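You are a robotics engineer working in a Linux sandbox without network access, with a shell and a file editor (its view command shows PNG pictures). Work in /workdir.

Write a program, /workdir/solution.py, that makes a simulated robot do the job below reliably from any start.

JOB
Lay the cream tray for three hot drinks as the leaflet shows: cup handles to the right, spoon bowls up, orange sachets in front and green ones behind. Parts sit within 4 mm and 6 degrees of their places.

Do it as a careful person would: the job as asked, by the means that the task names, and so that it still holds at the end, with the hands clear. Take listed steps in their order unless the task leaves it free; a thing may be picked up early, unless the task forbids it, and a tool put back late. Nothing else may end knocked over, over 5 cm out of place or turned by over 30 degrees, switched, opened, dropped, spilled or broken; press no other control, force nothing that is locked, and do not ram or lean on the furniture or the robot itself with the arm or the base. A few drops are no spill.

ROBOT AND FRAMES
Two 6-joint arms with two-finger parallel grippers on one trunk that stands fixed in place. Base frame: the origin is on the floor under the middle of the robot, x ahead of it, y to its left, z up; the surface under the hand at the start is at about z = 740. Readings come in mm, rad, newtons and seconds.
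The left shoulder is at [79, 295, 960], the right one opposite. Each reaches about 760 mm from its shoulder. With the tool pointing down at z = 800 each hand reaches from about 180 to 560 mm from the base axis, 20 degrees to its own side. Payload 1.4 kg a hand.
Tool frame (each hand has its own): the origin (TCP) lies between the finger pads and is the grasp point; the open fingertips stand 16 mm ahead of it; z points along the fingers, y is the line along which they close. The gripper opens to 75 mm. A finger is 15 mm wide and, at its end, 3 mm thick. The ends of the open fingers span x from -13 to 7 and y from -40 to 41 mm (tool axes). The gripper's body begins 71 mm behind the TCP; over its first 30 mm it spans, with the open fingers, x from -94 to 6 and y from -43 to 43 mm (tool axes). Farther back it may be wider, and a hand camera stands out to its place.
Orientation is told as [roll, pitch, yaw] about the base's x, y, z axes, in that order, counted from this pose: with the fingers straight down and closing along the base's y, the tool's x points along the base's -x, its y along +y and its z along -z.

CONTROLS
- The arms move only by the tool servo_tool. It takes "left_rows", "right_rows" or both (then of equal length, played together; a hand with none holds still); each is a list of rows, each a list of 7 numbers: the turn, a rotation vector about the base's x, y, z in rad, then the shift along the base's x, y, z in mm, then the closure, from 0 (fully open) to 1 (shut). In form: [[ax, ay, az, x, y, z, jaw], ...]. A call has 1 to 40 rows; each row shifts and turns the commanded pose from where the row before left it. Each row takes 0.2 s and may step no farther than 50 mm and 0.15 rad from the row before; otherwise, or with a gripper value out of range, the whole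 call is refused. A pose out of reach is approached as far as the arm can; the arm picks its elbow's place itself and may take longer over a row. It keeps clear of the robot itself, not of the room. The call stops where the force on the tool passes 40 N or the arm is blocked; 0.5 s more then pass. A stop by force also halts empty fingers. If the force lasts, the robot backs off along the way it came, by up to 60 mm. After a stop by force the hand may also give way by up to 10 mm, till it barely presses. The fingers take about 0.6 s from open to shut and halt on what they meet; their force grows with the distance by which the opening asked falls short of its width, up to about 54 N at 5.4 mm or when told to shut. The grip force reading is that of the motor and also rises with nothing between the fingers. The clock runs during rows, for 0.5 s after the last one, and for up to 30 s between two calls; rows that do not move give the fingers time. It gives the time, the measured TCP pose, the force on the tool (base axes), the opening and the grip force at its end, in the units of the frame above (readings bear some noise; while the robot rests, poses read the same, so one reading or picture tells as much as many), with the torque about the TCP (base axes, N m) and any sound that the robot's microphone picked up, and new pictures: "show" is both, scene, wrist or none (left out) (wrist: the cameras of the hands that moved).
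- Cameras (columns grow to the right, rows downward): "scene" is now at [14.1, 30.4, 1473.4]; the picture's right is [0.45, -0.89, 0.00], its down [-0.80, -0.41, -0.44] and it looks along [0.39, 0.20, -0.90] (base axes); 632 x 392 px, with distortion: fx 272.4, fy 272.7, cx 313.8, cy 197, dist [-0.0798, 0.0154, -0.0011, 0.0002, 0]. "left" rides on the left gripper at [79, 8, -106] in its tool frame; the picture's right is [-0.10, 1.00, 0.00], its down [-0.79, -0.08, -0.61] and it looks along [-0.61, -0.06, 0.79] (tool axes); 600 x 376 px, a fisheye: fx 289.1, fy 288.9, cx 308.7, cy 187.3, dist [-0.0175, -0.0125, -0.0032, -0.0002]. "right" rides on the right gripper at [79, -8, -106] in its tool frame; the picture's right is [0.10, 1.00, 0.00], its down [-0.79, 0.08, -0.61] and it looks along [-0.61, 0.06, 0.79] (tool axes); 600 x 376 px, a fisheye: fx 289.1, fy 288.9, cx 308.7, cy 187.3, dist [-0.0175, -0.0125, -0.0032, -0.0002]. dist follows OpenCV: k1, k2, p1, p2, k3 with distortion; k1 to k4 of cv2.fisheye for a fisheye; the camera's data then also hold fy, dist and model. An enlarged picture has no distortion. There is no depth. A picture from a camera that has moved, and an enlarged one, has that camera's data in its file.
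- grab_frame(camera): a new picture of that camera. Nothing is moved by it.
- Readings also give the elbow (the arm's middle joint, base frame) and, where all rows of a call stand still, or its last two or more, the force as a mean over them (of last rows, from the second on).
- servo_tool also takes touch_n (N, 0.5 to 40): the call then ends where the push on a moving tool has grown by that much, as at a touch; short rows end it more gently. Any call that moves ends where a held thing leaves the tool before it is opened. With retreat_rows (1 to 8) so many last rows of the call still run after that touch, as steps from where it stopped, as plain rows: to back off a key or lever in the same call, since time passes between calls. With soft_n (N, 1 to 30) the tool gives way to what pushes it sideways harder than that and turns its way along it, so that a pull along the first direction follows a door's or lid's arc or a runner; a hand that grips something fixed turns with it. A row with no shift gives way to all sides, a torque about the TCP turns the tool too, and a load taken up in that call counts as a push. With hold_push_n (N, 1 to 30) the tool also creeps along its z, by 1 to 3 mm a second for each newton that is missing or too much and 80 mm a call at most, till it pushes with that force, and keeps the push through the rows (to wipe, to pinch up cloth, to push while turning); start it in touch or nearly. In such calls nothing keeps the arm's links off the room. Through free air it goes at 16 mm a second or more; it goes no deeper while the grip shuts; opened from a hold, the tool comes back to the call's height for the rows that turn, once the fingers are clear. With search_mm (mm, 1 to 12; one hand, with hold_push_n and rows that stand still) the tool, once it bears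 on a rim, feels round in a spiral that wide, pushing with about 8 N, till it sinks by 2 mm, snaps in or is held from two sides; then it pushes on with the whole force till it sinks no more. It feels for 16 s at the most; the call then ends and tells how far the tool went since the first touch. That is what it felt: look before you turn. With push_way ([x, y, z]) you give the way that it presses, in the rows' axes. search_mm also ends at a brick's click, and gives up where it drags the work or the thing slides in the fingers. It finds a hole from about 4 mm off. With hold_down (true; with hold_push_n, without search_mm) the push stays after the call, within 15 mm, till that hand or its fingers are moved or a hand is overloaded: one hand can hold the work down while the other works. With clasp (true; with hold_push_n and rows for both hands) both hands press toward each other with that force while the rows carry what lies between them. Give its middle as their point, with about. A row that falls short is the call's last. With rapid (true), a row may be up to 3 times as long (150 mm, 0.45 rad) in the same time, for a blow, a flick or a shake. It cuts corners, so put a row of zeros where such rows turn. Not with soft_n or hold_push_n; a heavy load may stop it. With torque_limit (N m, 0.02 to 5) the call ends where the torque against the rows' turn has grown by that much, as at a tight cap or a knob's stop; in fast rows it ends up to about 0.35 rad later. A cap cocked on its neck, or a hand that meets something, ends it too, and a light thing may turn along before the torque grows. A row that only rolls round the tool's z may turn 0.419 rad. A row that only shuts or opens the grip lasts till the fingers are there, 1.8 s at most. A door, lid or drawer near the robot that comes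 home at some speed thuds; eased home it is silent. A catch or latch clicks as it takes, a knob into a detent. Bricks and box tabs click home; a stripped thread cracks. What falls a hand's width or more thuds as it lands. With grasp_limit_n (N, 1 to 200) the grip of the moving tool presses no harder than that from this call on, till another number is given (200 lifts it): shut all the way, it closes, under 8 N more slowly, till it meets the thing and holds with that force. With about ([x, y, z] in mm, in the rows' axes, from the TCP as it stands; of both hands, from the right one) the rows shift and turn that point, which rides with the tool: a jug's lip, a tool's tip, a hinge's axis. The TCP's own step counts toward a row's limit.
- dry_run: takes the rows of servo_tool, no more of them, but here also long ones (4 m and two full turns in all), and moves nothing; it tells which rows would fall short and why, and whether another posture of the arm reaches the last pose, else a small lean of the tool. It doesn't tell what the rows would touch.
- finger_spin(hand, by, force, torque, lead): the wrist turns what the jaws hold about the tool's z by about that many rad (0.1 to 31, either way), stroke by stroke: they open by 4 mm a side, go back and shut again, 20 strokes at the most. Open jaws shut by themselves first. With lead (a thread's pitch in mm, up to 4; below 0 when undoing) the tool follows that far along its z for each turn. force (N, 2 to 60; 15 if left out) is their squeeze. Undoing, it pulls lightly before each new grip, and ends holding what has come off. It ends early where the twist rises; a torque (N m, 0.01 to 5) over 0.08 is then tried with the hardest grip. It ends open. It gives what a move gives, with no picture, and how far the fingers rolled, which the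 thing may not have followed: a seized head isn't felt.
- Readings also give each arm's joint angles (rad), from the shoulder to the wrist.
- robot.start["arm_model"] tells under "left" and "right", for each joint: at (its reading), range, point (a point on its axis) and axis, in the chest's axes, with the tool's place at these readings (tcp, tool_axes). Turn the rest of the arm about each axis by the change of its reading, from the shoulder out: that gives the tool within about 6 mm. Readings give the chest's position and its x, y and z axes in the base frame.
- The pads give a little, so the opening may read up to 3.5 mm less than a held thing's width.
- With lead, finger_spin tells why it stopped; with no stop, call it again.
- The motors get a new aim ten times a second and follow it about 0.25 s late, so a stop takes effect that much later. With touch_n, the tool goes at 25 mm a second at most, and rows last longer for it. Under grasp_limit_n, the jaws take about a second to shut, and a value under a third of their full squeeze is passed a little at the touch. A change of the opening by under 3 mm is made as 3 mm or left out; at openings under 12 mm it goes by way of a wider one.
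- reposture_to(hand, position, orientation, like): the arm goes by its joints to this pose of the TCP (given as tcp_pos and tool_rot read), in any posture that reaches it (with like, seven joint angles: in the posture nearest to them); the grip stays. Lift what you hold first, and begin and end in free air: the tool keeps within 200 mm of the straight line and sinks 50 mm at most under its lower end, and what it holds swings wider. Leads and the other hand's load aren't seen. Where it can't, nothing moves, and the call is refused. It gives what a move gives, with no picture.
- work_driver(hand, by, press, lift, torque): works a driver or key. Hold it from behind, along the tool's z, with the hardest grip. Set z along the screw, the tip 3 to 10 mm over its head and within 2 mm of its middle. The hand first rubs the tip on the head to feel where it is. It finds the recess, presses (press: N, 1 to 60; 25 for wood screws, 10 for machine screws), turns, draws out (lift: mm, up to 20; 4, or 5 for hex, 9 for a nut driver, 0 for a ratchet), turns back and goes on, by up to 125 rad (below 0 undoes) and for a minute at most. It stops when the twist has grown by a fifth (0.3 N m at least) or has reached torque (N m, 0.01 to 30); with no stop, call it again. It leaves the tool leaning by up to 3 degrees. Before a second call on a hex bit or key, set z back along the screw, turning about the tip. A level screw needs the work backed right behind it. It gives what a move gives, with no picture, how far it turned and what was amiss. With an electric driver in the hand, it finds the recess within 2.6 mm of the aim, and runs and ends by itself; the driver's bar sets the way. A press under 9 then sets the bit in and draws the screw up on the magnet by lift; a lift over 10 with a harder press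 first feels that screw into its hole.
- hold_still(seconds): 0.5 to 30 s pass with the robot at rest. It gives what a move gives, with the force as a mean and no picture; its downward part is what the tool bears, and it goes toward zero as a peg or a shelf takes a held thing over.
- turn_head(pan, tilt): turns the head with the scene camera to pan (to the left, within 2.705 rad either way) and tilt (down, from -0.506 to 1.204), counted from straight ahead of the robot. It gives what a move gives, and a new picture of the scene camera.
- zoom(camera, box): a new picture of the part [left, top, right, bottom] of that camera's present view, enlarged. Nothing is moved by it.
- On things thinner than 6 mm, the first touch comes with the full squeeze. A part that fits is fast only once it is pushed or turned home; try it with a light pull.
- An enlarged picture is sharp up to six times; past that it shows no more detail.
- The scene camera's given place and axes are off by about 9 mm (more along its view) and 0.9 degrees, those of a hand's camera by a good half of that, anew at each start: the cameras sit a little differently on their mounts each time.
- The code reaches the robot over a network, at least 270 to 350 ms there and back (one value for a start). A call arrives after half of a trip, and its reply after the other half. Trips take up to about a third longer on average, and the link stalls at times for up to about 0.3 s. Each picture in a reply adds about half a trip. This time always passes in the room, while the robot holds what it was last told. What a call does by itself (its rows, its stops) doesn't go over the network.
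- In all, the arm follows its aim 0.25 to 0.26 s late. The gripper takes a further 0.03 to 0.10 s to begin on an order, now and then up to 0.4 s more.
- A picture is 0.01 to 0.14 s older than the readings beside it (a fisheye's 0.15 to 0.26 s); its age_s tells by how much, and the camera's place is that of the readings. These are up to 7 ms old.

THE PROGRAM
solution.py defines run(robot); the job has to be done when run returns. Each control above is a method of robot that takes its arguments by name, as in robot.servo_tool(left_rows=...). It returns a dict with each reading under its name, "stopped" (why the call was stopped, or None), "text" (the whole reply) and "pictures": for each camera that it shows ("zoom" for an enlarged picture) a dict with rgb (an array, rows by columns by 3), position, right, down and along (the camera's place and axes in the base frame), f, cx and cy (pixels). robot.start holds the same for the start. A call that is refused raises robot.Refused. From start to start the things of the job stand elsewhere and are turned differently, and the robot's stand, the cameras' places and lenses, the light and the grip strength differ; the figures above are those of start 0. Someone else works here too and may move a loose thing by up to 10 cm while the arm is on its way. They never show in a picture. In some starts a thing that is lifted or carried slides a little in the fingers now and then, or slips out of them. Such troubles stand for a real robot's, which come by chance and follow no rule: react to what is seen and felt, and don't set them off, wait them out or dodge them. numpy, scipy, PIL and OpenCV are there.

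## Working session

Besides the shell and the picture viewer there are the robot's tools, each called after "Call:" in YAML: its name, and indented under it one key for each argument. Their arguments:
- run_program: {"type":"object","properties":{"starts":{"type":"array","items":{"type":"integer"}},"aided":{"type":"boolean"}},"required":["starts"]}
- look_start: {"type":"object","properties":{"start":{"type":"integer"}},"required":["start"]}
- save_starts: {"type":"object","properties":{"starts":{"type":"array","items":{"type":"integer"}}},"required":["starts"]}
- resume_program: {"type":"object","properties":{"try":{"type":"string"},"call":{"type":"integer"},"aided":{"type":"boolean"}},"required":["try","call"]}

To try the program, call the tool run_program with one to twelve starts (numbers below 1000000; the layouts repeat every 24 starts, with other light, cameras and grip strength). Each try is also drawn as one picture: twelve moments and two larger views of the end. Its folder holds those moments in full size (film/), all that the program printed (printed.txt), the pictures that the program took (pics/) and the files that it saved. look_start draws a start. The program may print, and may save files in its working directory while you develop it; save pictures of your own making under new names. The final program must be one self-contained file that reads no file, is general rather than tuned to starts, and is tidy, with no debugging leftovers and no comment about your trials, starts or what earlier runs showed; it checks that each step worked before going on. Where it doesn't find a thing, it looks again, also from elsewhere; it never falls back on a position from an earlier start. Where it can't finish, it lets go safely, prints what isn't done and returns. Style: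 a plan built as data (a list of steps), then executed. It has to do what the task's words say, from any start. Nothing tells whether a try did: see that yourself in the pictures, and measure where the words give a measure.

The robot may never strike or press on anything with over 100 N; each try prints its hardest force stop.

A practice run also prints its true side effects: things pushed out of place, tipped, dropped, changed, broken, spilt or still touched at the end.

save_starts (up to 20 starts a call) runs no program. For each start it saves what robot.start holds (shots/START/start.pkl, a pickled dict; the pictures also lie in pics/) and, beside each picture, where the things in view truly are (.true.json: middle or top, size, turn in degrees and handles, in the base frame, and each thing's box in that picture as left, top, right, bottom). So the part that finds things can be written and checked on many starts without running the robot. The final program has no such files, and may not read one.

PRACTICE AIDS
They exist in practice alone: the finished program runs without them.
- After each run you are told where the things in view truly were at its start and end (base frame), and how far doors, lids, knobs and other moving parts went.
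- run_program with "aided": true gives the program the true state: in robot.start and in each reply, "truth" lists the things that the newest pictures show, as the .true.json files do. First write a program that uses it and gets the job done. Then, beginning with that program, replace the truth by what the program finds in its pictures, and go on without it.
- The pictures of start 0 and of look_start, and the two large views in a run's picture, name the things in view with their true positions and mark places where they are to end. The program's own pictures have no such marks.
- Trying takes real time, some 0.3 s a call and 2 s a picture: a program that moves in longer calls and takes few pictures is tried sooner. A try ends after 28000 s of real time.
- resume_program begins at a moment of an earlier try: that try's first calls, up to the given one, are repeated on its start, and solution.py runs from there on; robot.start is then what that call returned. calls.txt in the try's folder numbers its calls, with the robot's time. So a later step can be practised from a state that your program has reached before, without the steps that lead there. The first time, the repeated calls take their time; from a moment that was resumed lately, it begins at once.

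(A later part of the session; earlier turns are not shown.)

```bash
cd /workdir; cat src/f_plan.py
```

```text
# ------------------------------------------------------------------ choosing grasps and ways

TRUNK = drum(70, 860, 1600, -20, 0)
HOVER, ROOMY = 24.0, 20.0
MEETING_SPOTS = [(x, y, MAT + z) for x in (340, 400) for y in (-90, -30, 30, 90) for z in (170, 230)]
MEETING_TURNS = Rotation.from_euler("ZYZ", list(product(range(0, 360, 20), range(10, 100, 20), range(0, 360, 20))),
                                    degrees=True).as_matrix()


@dataclass(eq=False)
class Place:
    """Where a thing is to stand: on what, at which pose in that one's frame, and under how high a rim."""
    support: Thing
    pose: np.ndarray
    rim: float = 0.0
    lift: float = 35.0      # how far above it the thing is clear of all that stands round it
    period: float = 0.0     # the turn after which it is right again; 0 if any turn is

    def poses(self):
        return self.support.pose @ self.pose @ np.array([turn(Z, yaw) for yaw in np.arange(0, 360, self.period or 15.0)])

    def error(self, thing):
        """By how many mm and degrees the thing is off."""
        T = inverse(self.support.pose @ self.pose) @ thing.pose
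        twist = abs(wrap(yaw_of(T), self.period)) if self.period else 0.0
        return norm(apply(T, thing.shape.middle) - thing.shape.middle), float(np.hypot(tilt_of(T), twist))

    def holds(self, thing):
        """Whether the thing stands here, however badly."""
        return self.error(thing)[0] < 14

    def receive(self, thing):
        """A thing that is let go here comes to stand at a known height, unless it hangs on the rim."""
        frame = self.support.pose @ self.pose
        T = inverse(frame) @ thing.pose
        if thing.shape.flat:
            thing.put(frame @ turn(Z, yaw_of(T)), (1.5, 1.5, 0.3, 3, 3, 4), self.support)
        else:
            thing.put(thing.pose, (1.5, 1.5, 1.5, 2, 2, 2), self.support)

    def seat(self, thing):
        """A thing that is seen to stand flat here is at a known height."""
        frame = self.support.pose @ self.pose
        T = inverse(frame) @ thing.pose
        if not thing.shape.flat and tilt_of(T) < 3 and abs(T[2, 3]) < 2.5:
            thing.put(frame @ upright(*T[:2, 3], 0, yaw_of(T)), (0.5, 0.5, 0.1, 0.1, 0.1, 2), self.support)


@dataclass(eq=False)
class Move:
    """One arm takes a thing with this grasp, and the thing goes to the goal, if need be through the other hand."""
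    cost: float
    thing: Thing
    arm: Arm = None
    grasp: np.ndarray = None
    goal: Place = None
    passed: bool = False
    final: bool = False

    def __lt__(self, other):
        return self.cost < other.cost


class Room:
    """The solids and spheres that a moving arm has to keep clear of."""

    def __init__(self, solids, spheres=np.zeros((0, 4)), floor=MAT):
        self.solids, self.spheres, self.floor = solids, spheres, floor

    def clearance(self, spheres):
        """The least gap for each set of spheres (..., n, 4), up to ROOMY mm."""
        flat = spheres.reshape(-1, 4)
        centres, gaps = flat[:, :3], np.minimum(flat[:, 2] - flat[:, 3] - self.floor, ROOMY)
        lows, highs = (centres - flat[:, 3:]).T.copy(), (centres + flat[:, 3:]).T.copy()
        for solid in self.solids:
            reach, near = np.abs(solid.frame[:3, :3]) @ solid.half + ROOMY, slice(None)
            for axis, middle in enumerate(solid.frame[:3, 3]):
                within = (lows[axis, near] < middle + reach[axis]) & (highs[axis, near] > middle - reach[axis])
                near = near[within] if axis else np.flatnonzero(within)
            gaps[near] = np.minimum(gaps[near], solid.distance(centres[near]) - flat[near, 3])
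        if len(self.spheres):
            gaps = np.minimum(gaps, (cdist(centres, self.spheres[:, :3]) - self.spheres[:, 3]).min(1) - flat[:, 3])
        return gaps.reshape(spheres.shape[:-1]).min(-1)


def padded_hand(arm, width):
    """The hand's spheres, grown by what is doubtful about their places: more, the farther from the fingertips."""
    spheres = hand_spheres(width, arm.side)
    spheres[:, 3] += np.clip(-spheres[:, 2] / 25 - 0.5, 0, 4)
    return spheres


def padded_arm(arm, tools):
    return arm.chain.spheres(arm.chain.joints(tools))[..., 1:, :] + [0, 0, 0, 6]


def strain(q):
    """The cost of postures: it grows toward the joints' limits, at last steeply, and is endless beyond them."""
    slack = np.minimum(q - LIMITS[:, 0], LIMITS[:, 1] - q)
    cost = sum(weight * np.maximum(1 - slack / zone, 0) ** 2
               for weight, zone in ((2.5, [.3, .3, .45, .19, .6, .33]), (14, [.1, .1, .16, .07, .1, .07]))).sum(-1)
    return np.where(slack.min(-1) > 0, cost, np.inf)


def crowding(gap):
    return np.where(gap > -1.5, (np.maximum(9 - gap, 0) / 3.2) ** 2 + 3 * np.maximum(2 - gap, 0) ** 2, np.inf)


def raised(tools, height):
    return shift(z=height) @ tools


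def leaned(tools, pivots, degrees):
    return pose(pivots) @ turn(Y, -degrees) @ pose(-pivots) @ tools


def lifted(shape, tools, foot, height, style=0):
    """The tools that have lifted a thing, in this style, off this point."""
    return raised(leaned(tools, foot, np.interp(height, *shape.leans[style])), height)


def backed_off(shape, tools, distance, style=0):
    """The tools moved back out of a grasp: upward, as far as that lies in the plane of the fingers."""
    closing = tools[..., :3, 1]
    way = -tools[..., :3, 2] if shape.slim else unit(Z - closing * closing[..., 2:])
    lean = np.interp(distance, *shape.leans[style]) - shape.leans[style][1][0]
    return pose(way * distance) @ leaned(tools, apply(tools, FINGERTIP * Z), lean)


class Planner:
    def __init__(self, world):
        self.world, self.shunned = world, defaultdict(float)

    def room(self, but, floor=MAT, arm=None):
        return Room([TRUNK, *self.world.solids(but)], *([arm.spheres()] if arm else []), floor=floor)

    def costs(self, arm, thing, tools, foot, heights, rise, rooms):
        """For each style, the cost of moving the thing between these heights and of the open hand's way at the lower.

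        `rooms` hold what the hand has to keep clear of with the thing and without it.
        """
        shape, flat = thing.shape, tools.reshape(-1, 4, 4)
        _, first, index = np.unique(np.round(flat.reshape(-1, 16) + 0.0013, 2), axis=0, return_index=True, return_inverse=True)
        flat, depth = flat[first], shape.depth - heights[0]
        costs = np.full((len(shape.leans), len(flat)), np.inf)
        for style in range(len(costs)):
            holding = np.array([lifted(shape, flat, foot, height, style) for height in np.linspace(*heights, 4)])
            free = np.array([backed_off(shape, raised(holding[0], rise), distance, style)
                             for distance in (0, depth / 2, depth, depth + HOVER)])
            cost = strain(arm.angles(np.vstack([holding, free]))).max(0) + 2 * style
            cost += (np.arccos(np.clip(-flat[:, 2, 2], -1, 1)) / (35 * DEG)) ** 2
            usable = np.flatnonzero(cost < costs.min(0))
            if len(usable):
                gaps = [rooms[0].clearance(moved_spheres(holding[:, usable], padded_hand(arm, shape.width))),
                        rooms[1].clearance(moved_spheres(free[:, usable], padded_hand(arm, shape.gap))),
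                        rooms[0].clearance(padded_arm(arm, holding[::3, usable]))]
                costs[style, usable] = cost[usable] + crowding(np.vstack(gaps).min(0))
        return costs[:, index.ravel()].reshape(len(costs), *tools.shape[:-2])

    def taking(self, arm, thing, grasps):
        """Costs by the style, the twist and the grasp."""
        shape, T = thing.shape, thing.pose
        floor = min(MAT, apply(T, shape.skin)[:, 2].min() + 18 * np.sin(tilt_of(T) * DEG))
        twists = np.array(shape.twists[:None if tilt_of(T) < 8 else 1])[:, None]
        tools = T @ np.array([turn(Z, twist) for twist in twists])[:, None] @ grasps
        twisting = np.where(shape.turnable(grasps) | (twists == 0), (twists / 20) ** 2, np.inf)
        rooms = self.room(self.world.load(thing), floor), self.room([thing], floor)
        return self.costs(arm, thing, tools, T[:3, 3], (0, thing.lift), 0.0, rooms) + twisting

    def leaving(self, arm, thing, place, grasps):
        """Costs by the style, the place's turn and the grasp."""
        poses, shape, room = place.poses(), thing.shape, self.room(self.world.load(thing))
        return self.costs(arm, thing, poses[:, None] @ grasps, poses[0, :3, 3], (shape.drop, place.lift), shape.rise, (room, room))

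    def shun(self, move):
        """Make grasps like the one of a move that went wrong dearer."""
        likeness = np.trace(move.thing.shape.grasps[:, :3, :3] @ move.grasp[:3, :3].T, axis1=1, axis2=2)
        self.shunned[move.arm, move.thing] += 3 * np.exp(4 * (likeness - 3))

    def route(self, thing, place, stations):
        """The next move: straight to the place if that goes well, else to a station or through the other hand."""
        arms, grasps, awkwardness = self.world.arms, thing.shape.grasps, thing.shape.awkwardness
        first = np.array([self.taking(arm, thing, grasps).min((0, 1)) + awkwardness + self.shunned[arm, thing] for arm in arms])
        last = np.array([self.leaving(arm, thing, place, grasps).min((0, 1)) for arm in arms])
        goals, ends = [place], [last]
        for station in stations if (first + last).min() > 9 else ():
            there = np.full((len(station.poses()), *first.shape), np.inf)
            for i, usable in enumerate(np.isfinite(np.minimum(first, last)) | thing.shape.slim):
                if usable.any():
                    there[:, i, usable] = self.leaving(arms[i], thing, station, grasps[usable]).min(0)
            for k, costs in enumerate(there):
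                turned = replace(station, pose=station.pose @ turn(Z, k * station.period), period=360)
                goals.append(turned if station.period else station)
                ends.append(costs + 4 + (costs + last + awkwardness).min())
        ends = np.array(ends)
        goal, i, k = np.unravel_index((first + ends).argmin(), ends.shape)
        best = Move((first + ends).min(), thing, arms[i], grasps[k], goals[goal])
        for i, (giver, taker) in enumerate((arms, arms[::-1]) if thing.shape.slim and best.cost > 9 else ()):
            onward = ends[:, 1 - i].min(0)
            pairs = [(first[i, k] + (onward + self.beside(giver, grasps[k], taker, thing, onward)).min(), k)
                     for k in np.argsort(first[i])[:16] if np.isfinite(first[i, k])]
            for cost, k in sorted(pairs)[:6]:
                if cost + 4 < best.cost:
                    cost, j, _ = self.meeting(giver, grasps[k], taker, thing, onward)
                    best = min(best, Move(first[i, k] + cost + 4, thing, giver, grasps[k], goals[ends[:, 1 - i, j].argmin()], True))
        return best

    @staticmethod
    def beside(giver, grasp, taker, thing, costs):
        """The cost of each of the taker's grasps beside the giver's hand, as far as its other costs are finite."""
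        shape, usable = thing.shape, np.isfinite(costs)
        tools, result = shape.grasps[usable], np.full(len(costs), np.inf)
        if usable.any():
            room = Room([], moved_spheres(grasp, padded_hand(giver, shape.gap)), -np.inf)
            hands = moved_spheres(np.array([tools, tools @ shift(z=-30)]), padded_hand(taker, shape.gap))
            result[usable] = crowding(0.7 * room.clearance(hands).min(0) - 4)
        return result

    def meeting(self, giver, grasp, taker, thing, costs):
        """The cost, the number of the taker's grasp and the thing's pose in the air for the best way to pass it on."""
        shape, eye, room = thing.shape, self.world.scene.pose[:3, 3], self.room([thing])
        costs = costs + self.beside(giver, grasp, taker, thing, costs)
        poses = np.array([pose(spot) @ pose(np.zeros((len(MEETING_TURNS), 3)), MEETING_TURNS) @ pose(-shape.middle)
                          for spot in MEETING_SPOTS]).reshape(-1, 4, 4)

        def effort(arm, tools):
            tools = np.array([tools, tools @ shift(z=-shape.depth - HOVER)])
            return 0.5 * strain(arm.angles(tools)).max(0) + (1 + tools[0, :, 2, 2]) ** 2
        given = effort(giver, poses @ grasp) + 2 * (1 - np.abs((unit(eye - poses[:, :3, 3]) * poses[:, :3, 0]).sum(1)))
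        poses, given = poses[np.isfinite(given)], given[np.isfinite(given)]
        best = np.inf, 0, None
        for k in np.argsort(costs)[:5]:
            total = costs[k] + given + effort(taker, poses @ shape.grasps[k])
            for i in np.argsort(total)[:40]:
                if total[i] < best[0]:
                    tools = poses[i] @ grasp, poses[i] @ shape.grasps[k]
                    links = [padded_arm(arm, T) for arm, T in zip((giver, taker), tools)]
                    hands = [moved_spheres(T, padded_hand(arm, shape.gap)) for arm, T in zip((giver, taker), tools)]
                    if min(room.clearance(np.vstack(links + hands) + [0, 0, 0, 10]), Room([], hands[1]).clearance(links[0]),
                           Room([], np.vstack([links[0], hands[0]])).clearance(links[1])) >= ROOMY:
                        hidden = shaded(apply(poses[i], shape.skin), eye, np.vstack(links + hands)).mean()
                        best = min(best, (total[i] + 3 * hidden, k, poses[i]), key=lambda b: b[0])
        return best

    def gauge(self, arm, margin=ROOMY):
        """A function that tells for tool poses how clear the arm is with what it holds, up to the margin."""
        load = self.world.load(arm.held)
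        room = self.room(load, arm=self.world.other(arm))
        skins = [np.pad(apply(inverse(arm.tool) @ thing.pose, thing.shape.skin), ((0, 0), (0, 1))) for thing in load]
        hand = np.vstack([padded_hand(arm, arm.width), *skins]) + [0, 0, 0, margin - ROOMY]
        return lambda tools: np.minimum(room.clearance(moved_spheres(tools, hand)), room.clearance(padded_arm(arm, tools)))

    def way(self, arm, goal, margin=ROOMY):
        """Angles through which the arm can swing to these, clear of everything."""
        gauge = self.gauge(arm, margin)

        def clearance(q):
            tools = arm.tool_at(q)
            gap = gauge(tools)
            if arm.held and arm.held.shape.full:
                gap = np.where((tools @ arm.grip)[..., 2, 2] > np.cos(24 * DEG), gap, -np.inf)
            return gap, tools[..., :3, 3]

        nodes = np.array([arm.q, goal, *self.waypoints(arm, arm.q), *self.waypoints(arm, goal)])
        nodes = np.vstack([nodes[:2], nodes[2:][np.isfinite(strain(nodes[2:]))]])
        gaps, _ = clearance(nodes)
        keep = (gaps >= ROOMY) | (np.arange(len(nodes)) < 2)
        nodes, gaps = nodes[keep], gaps[keep]
        lengths = cdist(nodes * [1, 1, 1, .5, .5, .3], nodes * [1, 1, 1, .5, .5, .3]) + 0.25

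        def passable(i, j):
            q = nodes[i] + np.linspace(0, 1, int(14 * lengths[i, j]) + 5)[:, None] * (nodes[j] - nodes[i])
            gap, at = clearance(q)
            ends = [gaps[k] - 2 + 0.12 * np.linalg.norm(at - at[end], axis=1) for k, end in ((i, 0), (j, -1))]
            return (gap >= np.minimum(ROOMY - 2, np.minimum(*ends))).all()

        queue, reached = [(0.0, 0.0, [0])], set()
        while queue:
            _, length, path = heappop(queue)
            if path[-1] in reached or len(path) > 1 and not passable(*path[-2:]):
                continue
            if path[-1] == 1:
                return nodes[path[1:]]
            reached.add(path[-1])
            for j in set(range(len(nodes))) - reached:
                further = length + lengths[path[-1], j]
                heappush(queue, (further + (j != 1) * lengths[j, 1], further, path + [j]))
        raise Trouble(f"no free way for the {arm.name} arm")

    @staticmethod
    def waypoints(arm, q):
        """Postures above, behind and beside this one."""
        tool = arm.tool_at(q)
        out = unit((tool[:3, 3] - [60, 300 * arm.side, 0]) * [1, 1, 0])
        poses = [pose(up * Z - back * out) @ tool for up, back in
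                 ((25, 0), (50, 0), (90, 0), (140, 0), (40, 30), (80, 50), (130, 70), (180, 120), (110, -60), (0, 50))]
        poses += [tool @ shift(z=-back) for back in (40, 90)]
        high = [np.r_[q[0] + swerve, shoulder, elbow, wrist, yaw, q[5]] for swerve in (-0.4, 0, 0.4)
                for shoulder, elbow, wrist, yaw in ((.25, 1.55, 1.34, 1.57), (.45, 1.25, 1.3, 1.57), (.1, 1.6, .9, q[4]))]
        return [*arm.angles(np.array(poses)), *high]
```

```bash
cd /workdir; cat src/d_shapes.py
```

```text
# ------------------------------------------------------------------ shapes
# Each shape has its origin under the middle of its foot, with z up.

TABLE, MAT = 740.0, 749.0
FINGERTIP = 15.5


@dataclass(eq=False)
class Solid:
    """A box, or a cylinder about its z axis."""
    frame: np.ndarray
    half: np.ndarray
    round: bool = False

    def moved(self, T):
        return Solid(T @ self.frame, self.half, self.round)

    def distance(self, points):
        p = np.abs(apply(inverse(self.frame), points))
        d = p - self.half
        if self.round:
            d = np.stack([np.hypot(p[..., 0], p[..., 1]) - self.half[0], d[..., 2]], -1)
        return np.linalg.norm(np.maximum(d, 0), axis=-1) + np.minimum(d.max(-1), 0)

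    def hides(self, points, eye, margin=0.0):
        local, half = inverse(self.frame), self.half + margin
        p = apply(local, points)
        d = apply(local, eye) - p + 1e-7
        near, far = np.sort([(-half - p) / d, (half - p) / d], axis=0)
        near, far = near.max(-1), far.min(-1)
        if self.round:
            length = (d[:, :2] ** 2).sum(1)
            middle = -(p * d)[:, :2].sum(1) / length
            chord = np.sqrt(np.maximum(middle ** 2 - ((p[:, :2] ** 2).sum(1) - half[0] ** 2) / length, 0))
            near, far = np.maximum(near, middle - chord), np.minimum(far, middle + chord)
        return (far > near) & (far > 0) & (near < 1)

    def skin(self):
        """Points all over the surface."""
        axes = [np.linspace(-h, h, int(h / 7) + 2) for h in self.half]
        if self.round:
            points = np.vstack([circle(self.half[0], z, int(self.half[0] / 2) + 6)[0] for z in axes[2]])
        else:
            points = np.array(list(product(*axes)))
        return apply(self.frame, points)


def block(x, y, half_x, half_y, bottom, top):
    return Solid(shift(x, y, (bottom + top) / 2), np.array([half_x, half_y, (top - bottom) / 2]))


def drum(radius, bottom, top, x=0.0, y=0.0):
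    return Solid(shift(x, y, (bottom + top) / 2), np.array([radius, radius, (top - bottom) / 2]), True)


def facing(eye, at, normal):
    """Cosine between a surface's normal and the way to the eye."""
    return (unit(eye - at) * normal).sum(-1)


def circle(radius, z, count):
    """Points, tangents and radial directions of a level circle."""
    a = np.linspace(0, 2 * np.pi, count, endpoint=False)
    radial = np.c_[np.cos(a), np.sin(a), np.zeros(count)]
    return radius * radial + z * Z, radial[:, [1, 0, 2]] * [-1, 1, 0], radial


def ring(radius, z, way, kind, weight=1.0, count=40):
    at, along, radial = circle(radius, z, count)
    return Edges.of(at, along, way * radial, kind, weight)


def segment(a, b, out, kind, weight=1.0, count=8):
    a, b = np.asarray(a, float), np.asarray(b, float)
    return Edges.of(a + ((np.arange(count) + 0.5) / count)[:, None] * (b - a), unit(b - a), out, kind, weight)


def rectangle(centre, half, z):
    """The four sides of a level rectangle: both ends, the outward direction and the half length."""
    for out, along, a, b in ((X, Y, *half), (-X, Y, *half), (Y, X, *half[::-1]), (-Y, X, *half[::-1])):
        middle = np.array([*centre, z]) + out * a
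        yield middle - along * b, middle + along * b, out, b


def turned_outline(profile, eye, kind, count=48):
    """The silhouette of a convex turned body, whose profile (radius, z) runs from bottom to top."""
    profile = np.array(profile, float)
    slopes = [(0, -1)] + [unit([dz, -dr]) for dr, dz in np.diff(profile, axis=0)] + [(0, 1)]
    parts = []
    for (radius, z), below, above in zip(profile, slopes, slopes[1:]):
        at, along, radial = circle(radius, z, count)
        first, second = (n[0] * radial + n[1] * Z for n in (below, above))
        parts.append(Edges.of(at, along, unit(first + second), kind)[facing(eye, at, first) * facing(eye, at, second) < 0])
    for (r0, z0), (r1, z1) in zip(profile, profile[1:]):
        cosine = (r0 + (r1 - r0) / (z1 - z0) * (eye[2] - z0)) / max(norm(eye[:2]), 1e-6)
        for way in (1, -1) if abs(cosine) < 1 else ():
            angle = np.arctan2(eye[1], eye[0]) + way * np.arccos(cosine)
            out = np.array([np.cos(angle), np.sin(angle), 0])
            steps = int((z1 - z0) / 5 * np.sqrt(1 - unit(eye - z0 * Z)[2] ** 2)) + 1
            parts.append(segment(r0 * out + z0 * Z, r1 * out + z1 * Z, out, kind, 1, steps))
    return Edges.join(parts)


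def hull_outline(points, eye, kind, spacing):
    """The silhouette of the convex hull of these points."""
    sight = unit(points.mean(0) - eye)
    plane = np.linalg.svd(sight[None])[2][1:]
    flat = (points - eye) @ plane.T / ((points - eye) @ sight)[:, None] * norm(points.mean(0) - eye)
    order = cv2.convexHull(flat.astype(np.float32), returnPoints=False).ravel()
    order = np.r_[order, order[0]]
    marks = np.r_[0, np.cumsum(np.linalg.norm(np.diff(flat[order], axis=0), axis=1))]
    s = np.linspace(0, marks[-1], int(marks[-1] / spacing) + 4, endpoint=False)
    at, before, after = (np.array([np.interp(s + d, marks[:-1], c, period=marks[-1]) for c in points[order[:-1]].T]).T
                         for d in (0, -0.5, 0.5))
    out = unit(np.cross(after - before, sight))
    return Edges.of(at, unit(after - before), out * np.sign((out * (at - points.mean(0))).sum(1, keepdims=True)), kind)


def near_side(edges, eye):
    return edges[facing(eye, edges.at, unit(edges.at * [1, 1, 0])) > 0.1]


def band_outline(inner, outer, bottom, top, eye, kind, count=32):
    """The outer and inner silhouettes of a low ring."""
    parts = []
    for radius, way in ((outer, 1), (inner, -1)):
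        at, along, radial = circle(radius, bottom, count)
        away = facing(eye, at, way * radial) < 0
        parts.append(Edges.of(at + np.outer(away, Z) * (top - bottom), along, way * radial, kind, np.where(away, 1, .5)))
    return Edges.join(parts)


def block_outline(half, bottom, top, eye, kind):
    """The top edges of a block, and the lower and upright ones of its silhouette."""
    parts = []
    for a, b, out, length in rectangle((0, 0), half, top):
        parts.append(segment(a, b, out, kind, 1, int(length / 5)))
        if facing(eye, a, out) > 0.1:
            parts.append(segment(a + (bottom - top) * Z, b + (bottom - top) * Z, out, kind, 0.3, int(length / 10)))
    for sx, sy in product((1, -1), repeat=2):
        corner = np.array([sx * half[0], sy * half[1], 0])
        if facing(eye, corner, sx * X) * facing(eye, corner, sy * Y) < 0:
            parts.append(segment(corner, corner + top * Z, unit([sx, sy, 0]), kind, 1, 5))
    return Edges.join(parts)


def slot_places(x, y):
    """The six slots of a sachet rack, from the front to the back, left before right."""
    return [(x + 27.0 * row, y + 35.0 * column) for row in (-1, 0, 1) for column in (1, -1)]


def slot_edges(x, y, half, z, kind):
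    return Edges.join([segment(a, b, -out, kind, 1, 7 if length > 20 else 2) for centre in slot_places(x, y)
                       for a, b, out, length in rectangle(centre, half, z)])


def pinch(azimuth, lean):
    """A tool that closes level. Its camera looks toward the azimuth, and its fingers lean that way."""
    return turn(Z, azimuth) @ turn(Y, -lean) @ DOWN


def tip_at(point, tool):
    """The tool, so turned, with the middle between its fingertips at the point."""
    return pose(point) @ tool @ shift(z=-FINGERTIP)


def rim_grasps(inner, outer, height, depth, flare, leans):
    """Grasps with one finger on each side of a round wall, which flares outward by so many degrees."""
    corners = np.array([(-46, 0, -31), (-15, 0, 3), (-5.5, 0, FINGERTIP), (6.5, 0, FINGERTIP), (6.5, 0, -31)])
    finger, grasps = np.vstack([np.linspace(a, b, 50) for a, b in zip(corners, corners[1:])]), []
    for way, lean in product((90, -90), leans):
        outline = apply(pinch(0, lean), finger)
        lowest = outline[:, 2].min()
        deep = next(d for d in np.arange(depth, 0, -0.5) if np.ptp(outline[outline[:, 2] < lowest + d, 0]) < 28)
        chord = outline[outline[:, 2] < lowest + deep, 0]
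        radius = (outer + np.sqrt(inner ** 2 - np.ptp(chord) ** 2 / 4)) / 2
        wall = shift(radius, 0, height) @ turn(Y, flare) @ turn(Z, way)
        grasps.append(wall @ shift(-(chord.min() + chord.max()) / 2, 0, -deep - lowest) @ pinch(0, lean))
    return grasps


def all_round(grasps):
    return [turn(Z, azimuth) @ grasp for grasp in grasps for azimuth in range(0, 360, 15)]


class Shape:
    solids = []
    grasps = []             # tool poses in its frame
    width, gap, squeeze = 0.0, 0.0, 0.0         # where it is gripped; how far the fingers open; newtons
    depth = 0.0             # how far the fingers go along it
    lift = 35.0             # how far it has to be lifted to be clear of all that stands round it
    wall = 0.0              # how far a thing that stands in it has to be lifted at least
    rise = 0.0              # how far the hand goes up as it lets go, to keep its lower finger clear
    drop = 0.0              # how far above its place it is let go, to slide down by itself
    leans = [([0], [0])]    # the styles of lifting it: heights, and how far it leans to the robot there to spare the reach
    awkwardness = 0.0       # the cost of each grasp as such
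    full = False            # whether it would spill
    play = (1.0, 0.5, 1.2, 0.8, 1.2, 1.0)       # how far it may shift and turn in the fingers, in tool axes
    period = 0.0            # the turn after which it looks the same again; 0 if it is round
    rests = [[shift(z=-3)], [shift(z=-5) @ turn(axis, 15) for axis in (X, -X, Y, -Y)]]    # looked for in these, in turn
    samples = 50            # how many edge points that takes
    tips = True             # whether it is small enough to stand tilted on the mat's edge
    flat = False            # whether it is thin: it lies flat between the fingers, and may lean where it stands
    slim = False            # whether the fingers come and go along their own length, and it can pass from hand to hand
    twists = (0,)           # the angles by which the closing fingers can turn it where it stands
    drift = (0.4, 0.4, 0.3, 0.2, 0.2, 0.8)      # how far a fitted pose is still doubted at the next look

    def __init__(self):
        self.skin = np.vstack([solid.skin() for solid in self.solids])
        self.middle = (self.skin.min(0) + self.skin.max(0)) / 2 * Z
        self.grasps = np.array(self.grasps)
        self.radius = np.linalg.norm(self.skin - self.middle, axis=1).max()

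    def body(self, eye, colour):
        raise NotImplementedError

    def turnable(self, grasps):
        """Which of these grasps can twist it."""
        return np.zeros(len(grasps), bool)

    def marks(self, eye, colour):
        """The edges that tell the turn of a round body."""
        return None

    def edges(self, eye, colour):
        return Edges.join([part for part in (self.body(eye, colour), self.marks(eye, colour)) if part is not None])


class Furniture(Shape):
    """The large things that stand level and are not carried."""
    rests = [[turn(Z, yaw) for yaw in yaws] for yaws in ((-5, 0, 5), (-20, -15, -10, 10, 15, 20))]
    period, tips, drift = 180.0, False, (0.5, 0.5, 0.2, 0.05, 0.05, 0.3)


class Tray(Furniture):
    FLOOR = 4.6
    SAUCER_RINGS = {"red": (-61.7, 128.0), "green": (-61.7, 0.0), "blue": (-61.7, -128.0)}
    HOLDER_RING = (72.3, 148.7)
    JAR_RINGS = {"white": (75.3, -92.15), "yellow": (75.3, -158.15)}
    RINGS = ([(*at, 32.5, 35.5, 2.1) for at in SAUCER_RINGS.values()] + [(*HOLDER_RING, 37.6, 40.2, 6.2)]
             + [(*at, 28.6, 31.4, 6.1) for at in JAR_RINGS.values()])
    RACK, RACK_HALF, RACK_TOP = (72.3, 21.0), (43.8, 71.9), 38.0
    rests, samples = [[turn(Z, yaw) for yaw in yaws] for yaws in ((-3, 0, 3), (-12, -9, -6, 6, 9, 12))], 90

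    def __init__(self):
        self.rack = block(*self.RACK, *self.RACK_HALF, 0, self.RACK_TOP)
        self.solids = ([self.rack, block(0, 0, 129.6, 199.8, -5, self.FLOOR - 1)]
                       + [block(127.1 * s, 0, 2.5, 199.8, 0, 19.7) for s in (1, -1)]
                       + [block(0, 197.3 * s, 129.6, 2.5, 0, 19.7) for s in (1, -1)]
                       + [drum(outer, 0, self.FLOOR + height, x, y) for x, y, _, outer, height in self.RINGS])
        super().__init__()

    def body(self, eye, colour):
        parts = [slot_edges(*self.RACK, (7.55, 32.5), self.RACK_TOP, BRIGHT)]
        for x, y, inner, outer, height in self.RINGS:
            parts.append(band_outline(inner, outer, self.FLOOR, self.FLOOR + height, eye - [x, y, 0], DARK).moved(shift(x, y)))
        for a, b, out, _ in rectangle(self.RACK, self.RACK_HALF, self.RACK_TOP):
            front = facing(eye, a, out) > 0
            drop = (self.FLOOR - self.RACK_TOP) * Z * front
            parts.append(segment(a + drop, b + drop, out, DARK, .5 if front else 1, 16))
        for a, b, out, _ in rectangle((0, 0), (127.6, 197.8), 17.7):
            rim = segment(0.93 * a + 0.07 * b, 0.07 * a + 0.93 * b, out, BRIGHT, 0.7, 30)
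            bulge = unit(np.cross(rim.along, eye - rim.at))
            rim.at = rim.at + 2.0 * bulge * np.sign(bulge @ out)[:, None]
            parts.append(rim[facing(eye, rim.at, out) < 0.05])
        edges = Edges.join(parts)
        return edges[~self.rack.hides(edges.at, eye, -0.5)]


class SachetBox(Furniture):
    FLOOR, TOP = 4.0, 37.8
    solids = [block(0, 0, 44.1, 71.8, 0, TOP)]

    def body(self, eye, colour):
        return Edges.join([block_outline((44.1, 71.8), 1.8, self.TOP, eye, colour),
                           slot_edges(0, 0, (7.94, 32.65), self.TOP, ANY)])


class FullSachetBox(SachetBox):
    """The box as it looks with all six sachets in it."""
    samples = 90

    def body(self, eye, colour):
        places = [shift(x, y, self.FLOOR) for x, y in slot_places(0, 0)]
        edges = Edges.join([super().body(eye, colour)]
                           + [SACHET.body(apply(inverse(T), eye), ANY).moved(T) for T in places])
        blocks = self.solids + [SACHET.solids[0].moved(T) for T in places]
        return edges[~np.any([solid.hides(edges.at + 6 * unit(eye - edges.at), eye) for solid in blocks], axis=0)]


class SpoonStand(Furniture):
    FLOOR, TOP, HOLES = 4.0, 45.5, (-42.0, 0.0, 42.0)
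    solids = [block(0, 0, 60.2, 16.9, 0, TOP)]

    def body(self, eye, colour):
        return Edges.join([block_outline((60.2, 16.9), 0.5, self.TOP, eye, ANY)]
                          + [ring(5.55, self.TOP, 1, DARK, 1, 10).moved(shift(x)) for x in self.HOLES])


class Leaflet(Furniture):
    SHEET = turn(Y, 28)
    solids = [block(12, 0, 16, 213, 0, 300).moved(SHEET), block(85, 0, 70, 213, 0, 100)]
    rests = [[upright(0, 0, TABLE - MAT, yaw) for yaw in range(-21, 22, 3)]]

    def body(self, eye, colour):
        sides = [segment(a, b, out, BRIGHT if out[0] else ANY, 1, 20)
                 for a, b, out, _ in rectangle((148.5, 0), (148.5, 210), 0)]
        return Edges.join(sides).moved(self.SHEET @ turn(Y, -90))


class Sachet(Shape):
    HEIGHT = 82.0
    solids = [block(0, 0, 3.5, 30, 0, HEIGHT)]
    grasps = [turn(Z, way) @ shift(offset, 0, height) @ pinch(0, lean) for way in (90, -90)
              for lean in range(-60, 71, 5) for offset, height in ((0, 69), (-11, 70), (11, 70), (-18, 72))]
    width, gap, squeeze, depth, lift = 7.0, 17.0, 10.0, 30.0, 92.0
    leans = [([54, 84], [0, 12]), ([0, 30, 92], [0, 10, 14]), ([0, 30, 92], [2.5, 12, 17])]
    awkwardness = np.array([(grasp[1, 3] / 14) ** 2 for grasp in grasps])
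    play, drift = (1.5, 0.2, 1.5, 0.3, 2.0, 0.4), (0.4, 0.4, 0.1, 0.2, 0.4, 0.4)
    period, flat = 180.0, True

    def body(self, eye, colour):
        face, openness = np.sign(eye[0]) * 3.0, abs(unit(eye - 49 * Z)[0])
        parts = [segment((0, -28, 82.5), (0, 28, 82.5), Z, colour, 1, 14), segment((0, -28, 0), (0, 28, 0), -Z, ANY, 0.5, 10)]
        z = np.arange(2.0, 82.0, 4.0)
        for s in (1, -1):
            at = np.c_[0 * z, s * (27.8 + 2.2 * (z / 41 - 1) ** 2), z]
            parts.append(Edges.of(at, Z, s * Y, np.where(z > 49, colour, ANY), np.where(z > 49, 1, 0.5)))
        parts += [segment((face, -16, 49.3), (face, 16, 49.3), -Z, colour, 0.5, 8),
                  ring(9.5, 0, 1, colour, 0.5, 12).moved(shift(face, 0, 36.3) @ turn(Y, 90))]
        return Edges.join(parts)[:None if openness > 0.25 else 0]       # edge on, its bulge hides its seams


class Spoon(Shape):
    """The hollow of its bowl faces along -x."""
    HEIGHT = 122.0
    BOWL = np.vstack([(x, 0, 105) + circle(size, 0, 32)[0][:, [2, 0, 1]] * (0, 11.5, 17)
                      for x, size in ((-2.3, 1), (-1.2, 1), (1.0, 0.72), (2.4, 0.3))])
    HANDLE = np.array([(x, s * y, z) for x, s in product((-1.6, 1.6), (1, -1))
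                       for y, z in ((2.0, 0), (4.0, 2), (4.8, 6), (4.5, 40), (2.7, 89))])
    solids = [block(0, 0, 2, 5, 0, 88), block(0, 0, 3, 11.5, 88, HEIGHT)]
    width, gap, squeeze, depth, lift, drop = 5.0, 16.0, 15.0, 22.0, 52.0, 22.0
    leans = [([54, 84], [0, 7]), ([0, 22, 50, 82], [0, 3, 7, 11]), ([0, 22, 50, 82], [2.5, 6, 10, 15])]
    play, drift = (1.5, 0.5, 1.5, 1.0, 3.0, 2.0), (0.4, 0.4, 0.1, 0.6, 0.6, 2.0)
    period, flat, slim, twists = 360.0, True, True, (0, 15, -15, 30, -30)

    def __init__(self):
        def grasps(ways, heights, leans):
            return [turn(Z, way) @ tip_at((8 * np.sin(lean * DEG), 0, height - 8 * np.cos(lean * DEG)), pinch(0, lean))
                    for way, height, lean in product(ways, heights, leans)]
        hand = hand_spheres(3.2, 0)
        on_handle = grasps((90, -90, 0, 180), (58, 66, 74), (-105, -90, -75, -60, -50, -40, 75, 90, 105))
        self.grasps = grasps((90, -90), [106], range(-90, 91, 10)) + [
            grasp for grasp in on_handle if (cdist(self.BOWL, apply(grasp, hand[:, :3])) - hand[:, 3]).min() > 3]
        super().__init__()

    def turnable(self, grasps):
        return (np.abs(grasps[:, 0, 1]) > 0.9) & (grasps[:, 2, 3] < 88)

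    def body(self, eye, colour):
        bowl, handle = hull_outline(self.BOWL, eye, ANY, 3.0), hull_outline(self.HANDLE, eye, ANY, 4.0)
        behind_bowl = block(0, 0, 2.3, 9, 89, 120).hides(handle.at, eye)
        return Edges.join([bowl[bowl.at[:, 2] > 89], handle[(handle.at[:, 2] < 87) & ~behind_bowl]])


class Holder(Shape):
    FLOOR, HEIGHT, TUBE_TOP = 3.0, 72.0, 55.8
    TUBES = [turn(Z, azimuth) @ shift(19.0) for azimuth in (0, -120, 120)]
    solids = [drum(36, 0, HEIGHT)]
    grasps = all_round(rim_grasps(32.8, 36, HEIGHT, 12, 0, range(-40, 71, 10)))
    width, gap, squeeze, depth, wall = 5.5, 18.0, 25.0, 13.0, 82.0
    period, drift = 120.0, (0.4, 0.4, 0.3, 0.2, 0.2, 2.0)

    def body(self, eye, colour):
        rim = band_outline(32.8, 36, 68, 72, eye, DARK, 48)
        return Edges.join([near_side(ring(35.2, 1, 1, colour), eye), turned_outline([(35.3, 1), (35.3, 10)], eye, colour, 0),
                           turned_outline([(35.0, 10), (35.0, 66)], eye, colour, 0),
                           rim[(rim.weight == 1) | (facing(eye, rim.at, unit(rim.at * [1, 1, 0])) < 0.2)]])

    def marks(self, eye, colour):
        parts = []
        for tube in self.TUBES:
            near = apply(inverse(tube), eye)
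            parts += [part.moved(tube) for part in (
                ring(9.4, self.TUBE_TOP, 1, ANY, 1, 28), near_side(ring(8.4, self.TUBE_TOP, -1, BRIGHT, 1, 28), near),
                turned_outline([(9.4, 30), (9.4, self.TUBE_TOP)], near, DARK, 0))]
        edges = Edges.join(parts)
        mouth = edges.at + (eye - edges.at) * (self.HEIGHT - edges.at[:, 2:]) / (eye[2] - edges.at[:, 2:])
        behind = [drum(9.0, 0, self.TUBE_TOP - 0.5).moved(tube).hides(edges.at, eye) for tube in self.TUBES]
        return edges[(np.hypot(mouth[:, 0], mouth[:, 1]) < 32) & ~np.any(behind, axis=0)]


class Jar(Shape):
    HEIGHT = 50.5
    solids = [drum(27.15, 0, HEIGHT)]
    grasps = all_round([shift(z=37) @ pinch(0, lean) @ shift(z=-3) for lean in range(-20, 51, 10)])
    width, gap, squeeze, depth = 54.2, 67.0, 20.0, 28.0
    full = True

    def body(self, eye, colour):
        return Edges.join([turned_outline([(26.8, 1), (27.0, self.HEIGHT)], eye, colour),
                           near_side(ring(27.0, self.HEIGHT, 1, BRIGHT), eye), ring(23.4, self.HEIGHT, -1, BRIGHT)])


class Lid(Shape):
    SEAT, HEIGHT = 6.7, 31.0
    solids = [drum(27.2, 0, 14), drum(8, 14, HEIGHT)]
    grasps = all_round([tip_at((5 * np.sin(lean * DEG), 0, 17 + 5 * abs(np.sin(lean * DEG))), pinch(0, lean))
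                        for lean in range(-20, 41, 10)])
    width, gap, squeeze, depth = 16.0, 32.0, 15.0, 15.0

    def body(self, eye, colour):
        disc = ring(27.2, 9.8, 1, colour, 1, 48)
        disc.kind = np.where(facing(eye, disc.at, disc.out) > 0.3, BRIGHT, colour)
        return Edges.join([disc[~self.solids[1].hides(disc.at, eye, 1)], ring(6, 31, 1, ANY, 0.3, 12),
                           turned_outline([(8, 17), (8, 28)], eye, ANY, 0)])


class Saucer(Shape):
    WELL, HEIGHT = 4.7, 20.4
    solids = [drum(54.6, 12, HEIGHT), drum(45, 0, 12)]
    grasps = all_round([shift(54.6, 0, 19.4) @ turn(Y, 55) @ turn(Z, way) @ tip_at((-2.5 + 0.17 * lean, 0, -14 + 0.08 * lean), pinch(0, lean))
                        for way in (90, -90) for lean in (0, 12, 24)])
    width, gap, squeeze, depth, rise = 3.0, 12.5, 30.0, 14.0, 5.0

    def body(self, eye, colour):
        return turned_outline([(30, 1), (54.6, 18.9), (54.6, self.HEIGHT)], eye, colour, 72)


class Cup(Shape):
    HEIGHT = 52.7
    PROFILE = [(19.5, 0), (25, 8), (29.6, 15), (32.5, 25), (34.6, 38), (36.08, HEIGHT)]
    HANDLE = np.array([(36, 0, 44), (42, 0, 45.2), (48, 0, 45), (52.5, 0, 42.7), (55, 0, 39), (55.3, 0, 34.5), (54, 0, 30),
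                       (47, 0, 25.5), (40, 0, 22.3), (34, 0, 19.8)], float)
    solids = [drum(36.1, 20, HEIGHT), drum(32, 0, 20), block(46, 0, 13, 3.5, 18, 49)]
    grasps = [grasp for grasp in all_round(rim_grasps(32.6, 36.1, HEIGHT, 17, 5, range(-10, 51, 10))) if grasp[0, 3] < 18]
    width, gap, squeeze, depth = 5.5, 20.0, 30.0, 18.0
    period = 360.0

    def body(self, eye, colour):
        return Edges.join([turned_outline(self.PROFILE, eye, colour), ring(32.56, self.HEIGHT, -1, colour, 1, 48)])

    def marks(self, eye, colour):
        at = np.vstack([self.HANDLE[:-1] + share * np.diff(self.HANDLE, axis=0) for share in (0.25, 0.75)])
        along = unit(np.vstack([np.diff(self.HANDLE, axis=0)] * 2))
        out = unit(np.cross(along, eye - at))
        edges = Edges.join([Edges.of(at + 3.5 * way * out, along, way * out, colour) for way in (1, -1)])
        return edges[~drum(36.5, 15, self.HEIGHT).hides(edges.at, eye)]


class Fingers(Shape):
    """The outline of both fingers as the hand's camera sees it, in the tool frame."""

    def __init__(self, width):
        self.width = width

    def body(self, eye, colour):
        parts = []
        for s in (1, -1):
            def edge(a, b, out, count):
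                return segment(*([x, s * (self.width / 2 + y), z] for x, y, z in (a, b)), out, DARK, 1, count)
            parts += [edge((6, 2.96, 13), (6, 7.5, -12.4), s * Y, 14), edge((6, 7.5, -12.4), (6, 23.4, -50.6), s * Y, 20),
                      edge((6, 23.4, -53), (6, 23.4, -63), s * Y, 5), edge((6, .8, 14.3), (6, 2, 14.3), Z, 3)]
            if self.width > 35:
                parts += [edge((5, .23, 15), (-5, .23, 15), -s * Y, 5), edge((-6, .23, 14), (-15, -.1, 3), -s * Y, 6),
                          edge((-15, -.1, 3), (-46, 2, -31), -s * Y, 14)]
        return Edges.join(parts)


TRAY, BOX, FULL_BOX, STAND, LEAFLET = Tray(), SachetBox(), FullSachetBox(), SpoonStand(), Leaflet()
SACHET, SPOON, HOLDER, JAR, LID, SAUCER, CUP = Sachet(), Spoon(), Holder(), Jar(), Lid(), Saucer(), Cup()
```

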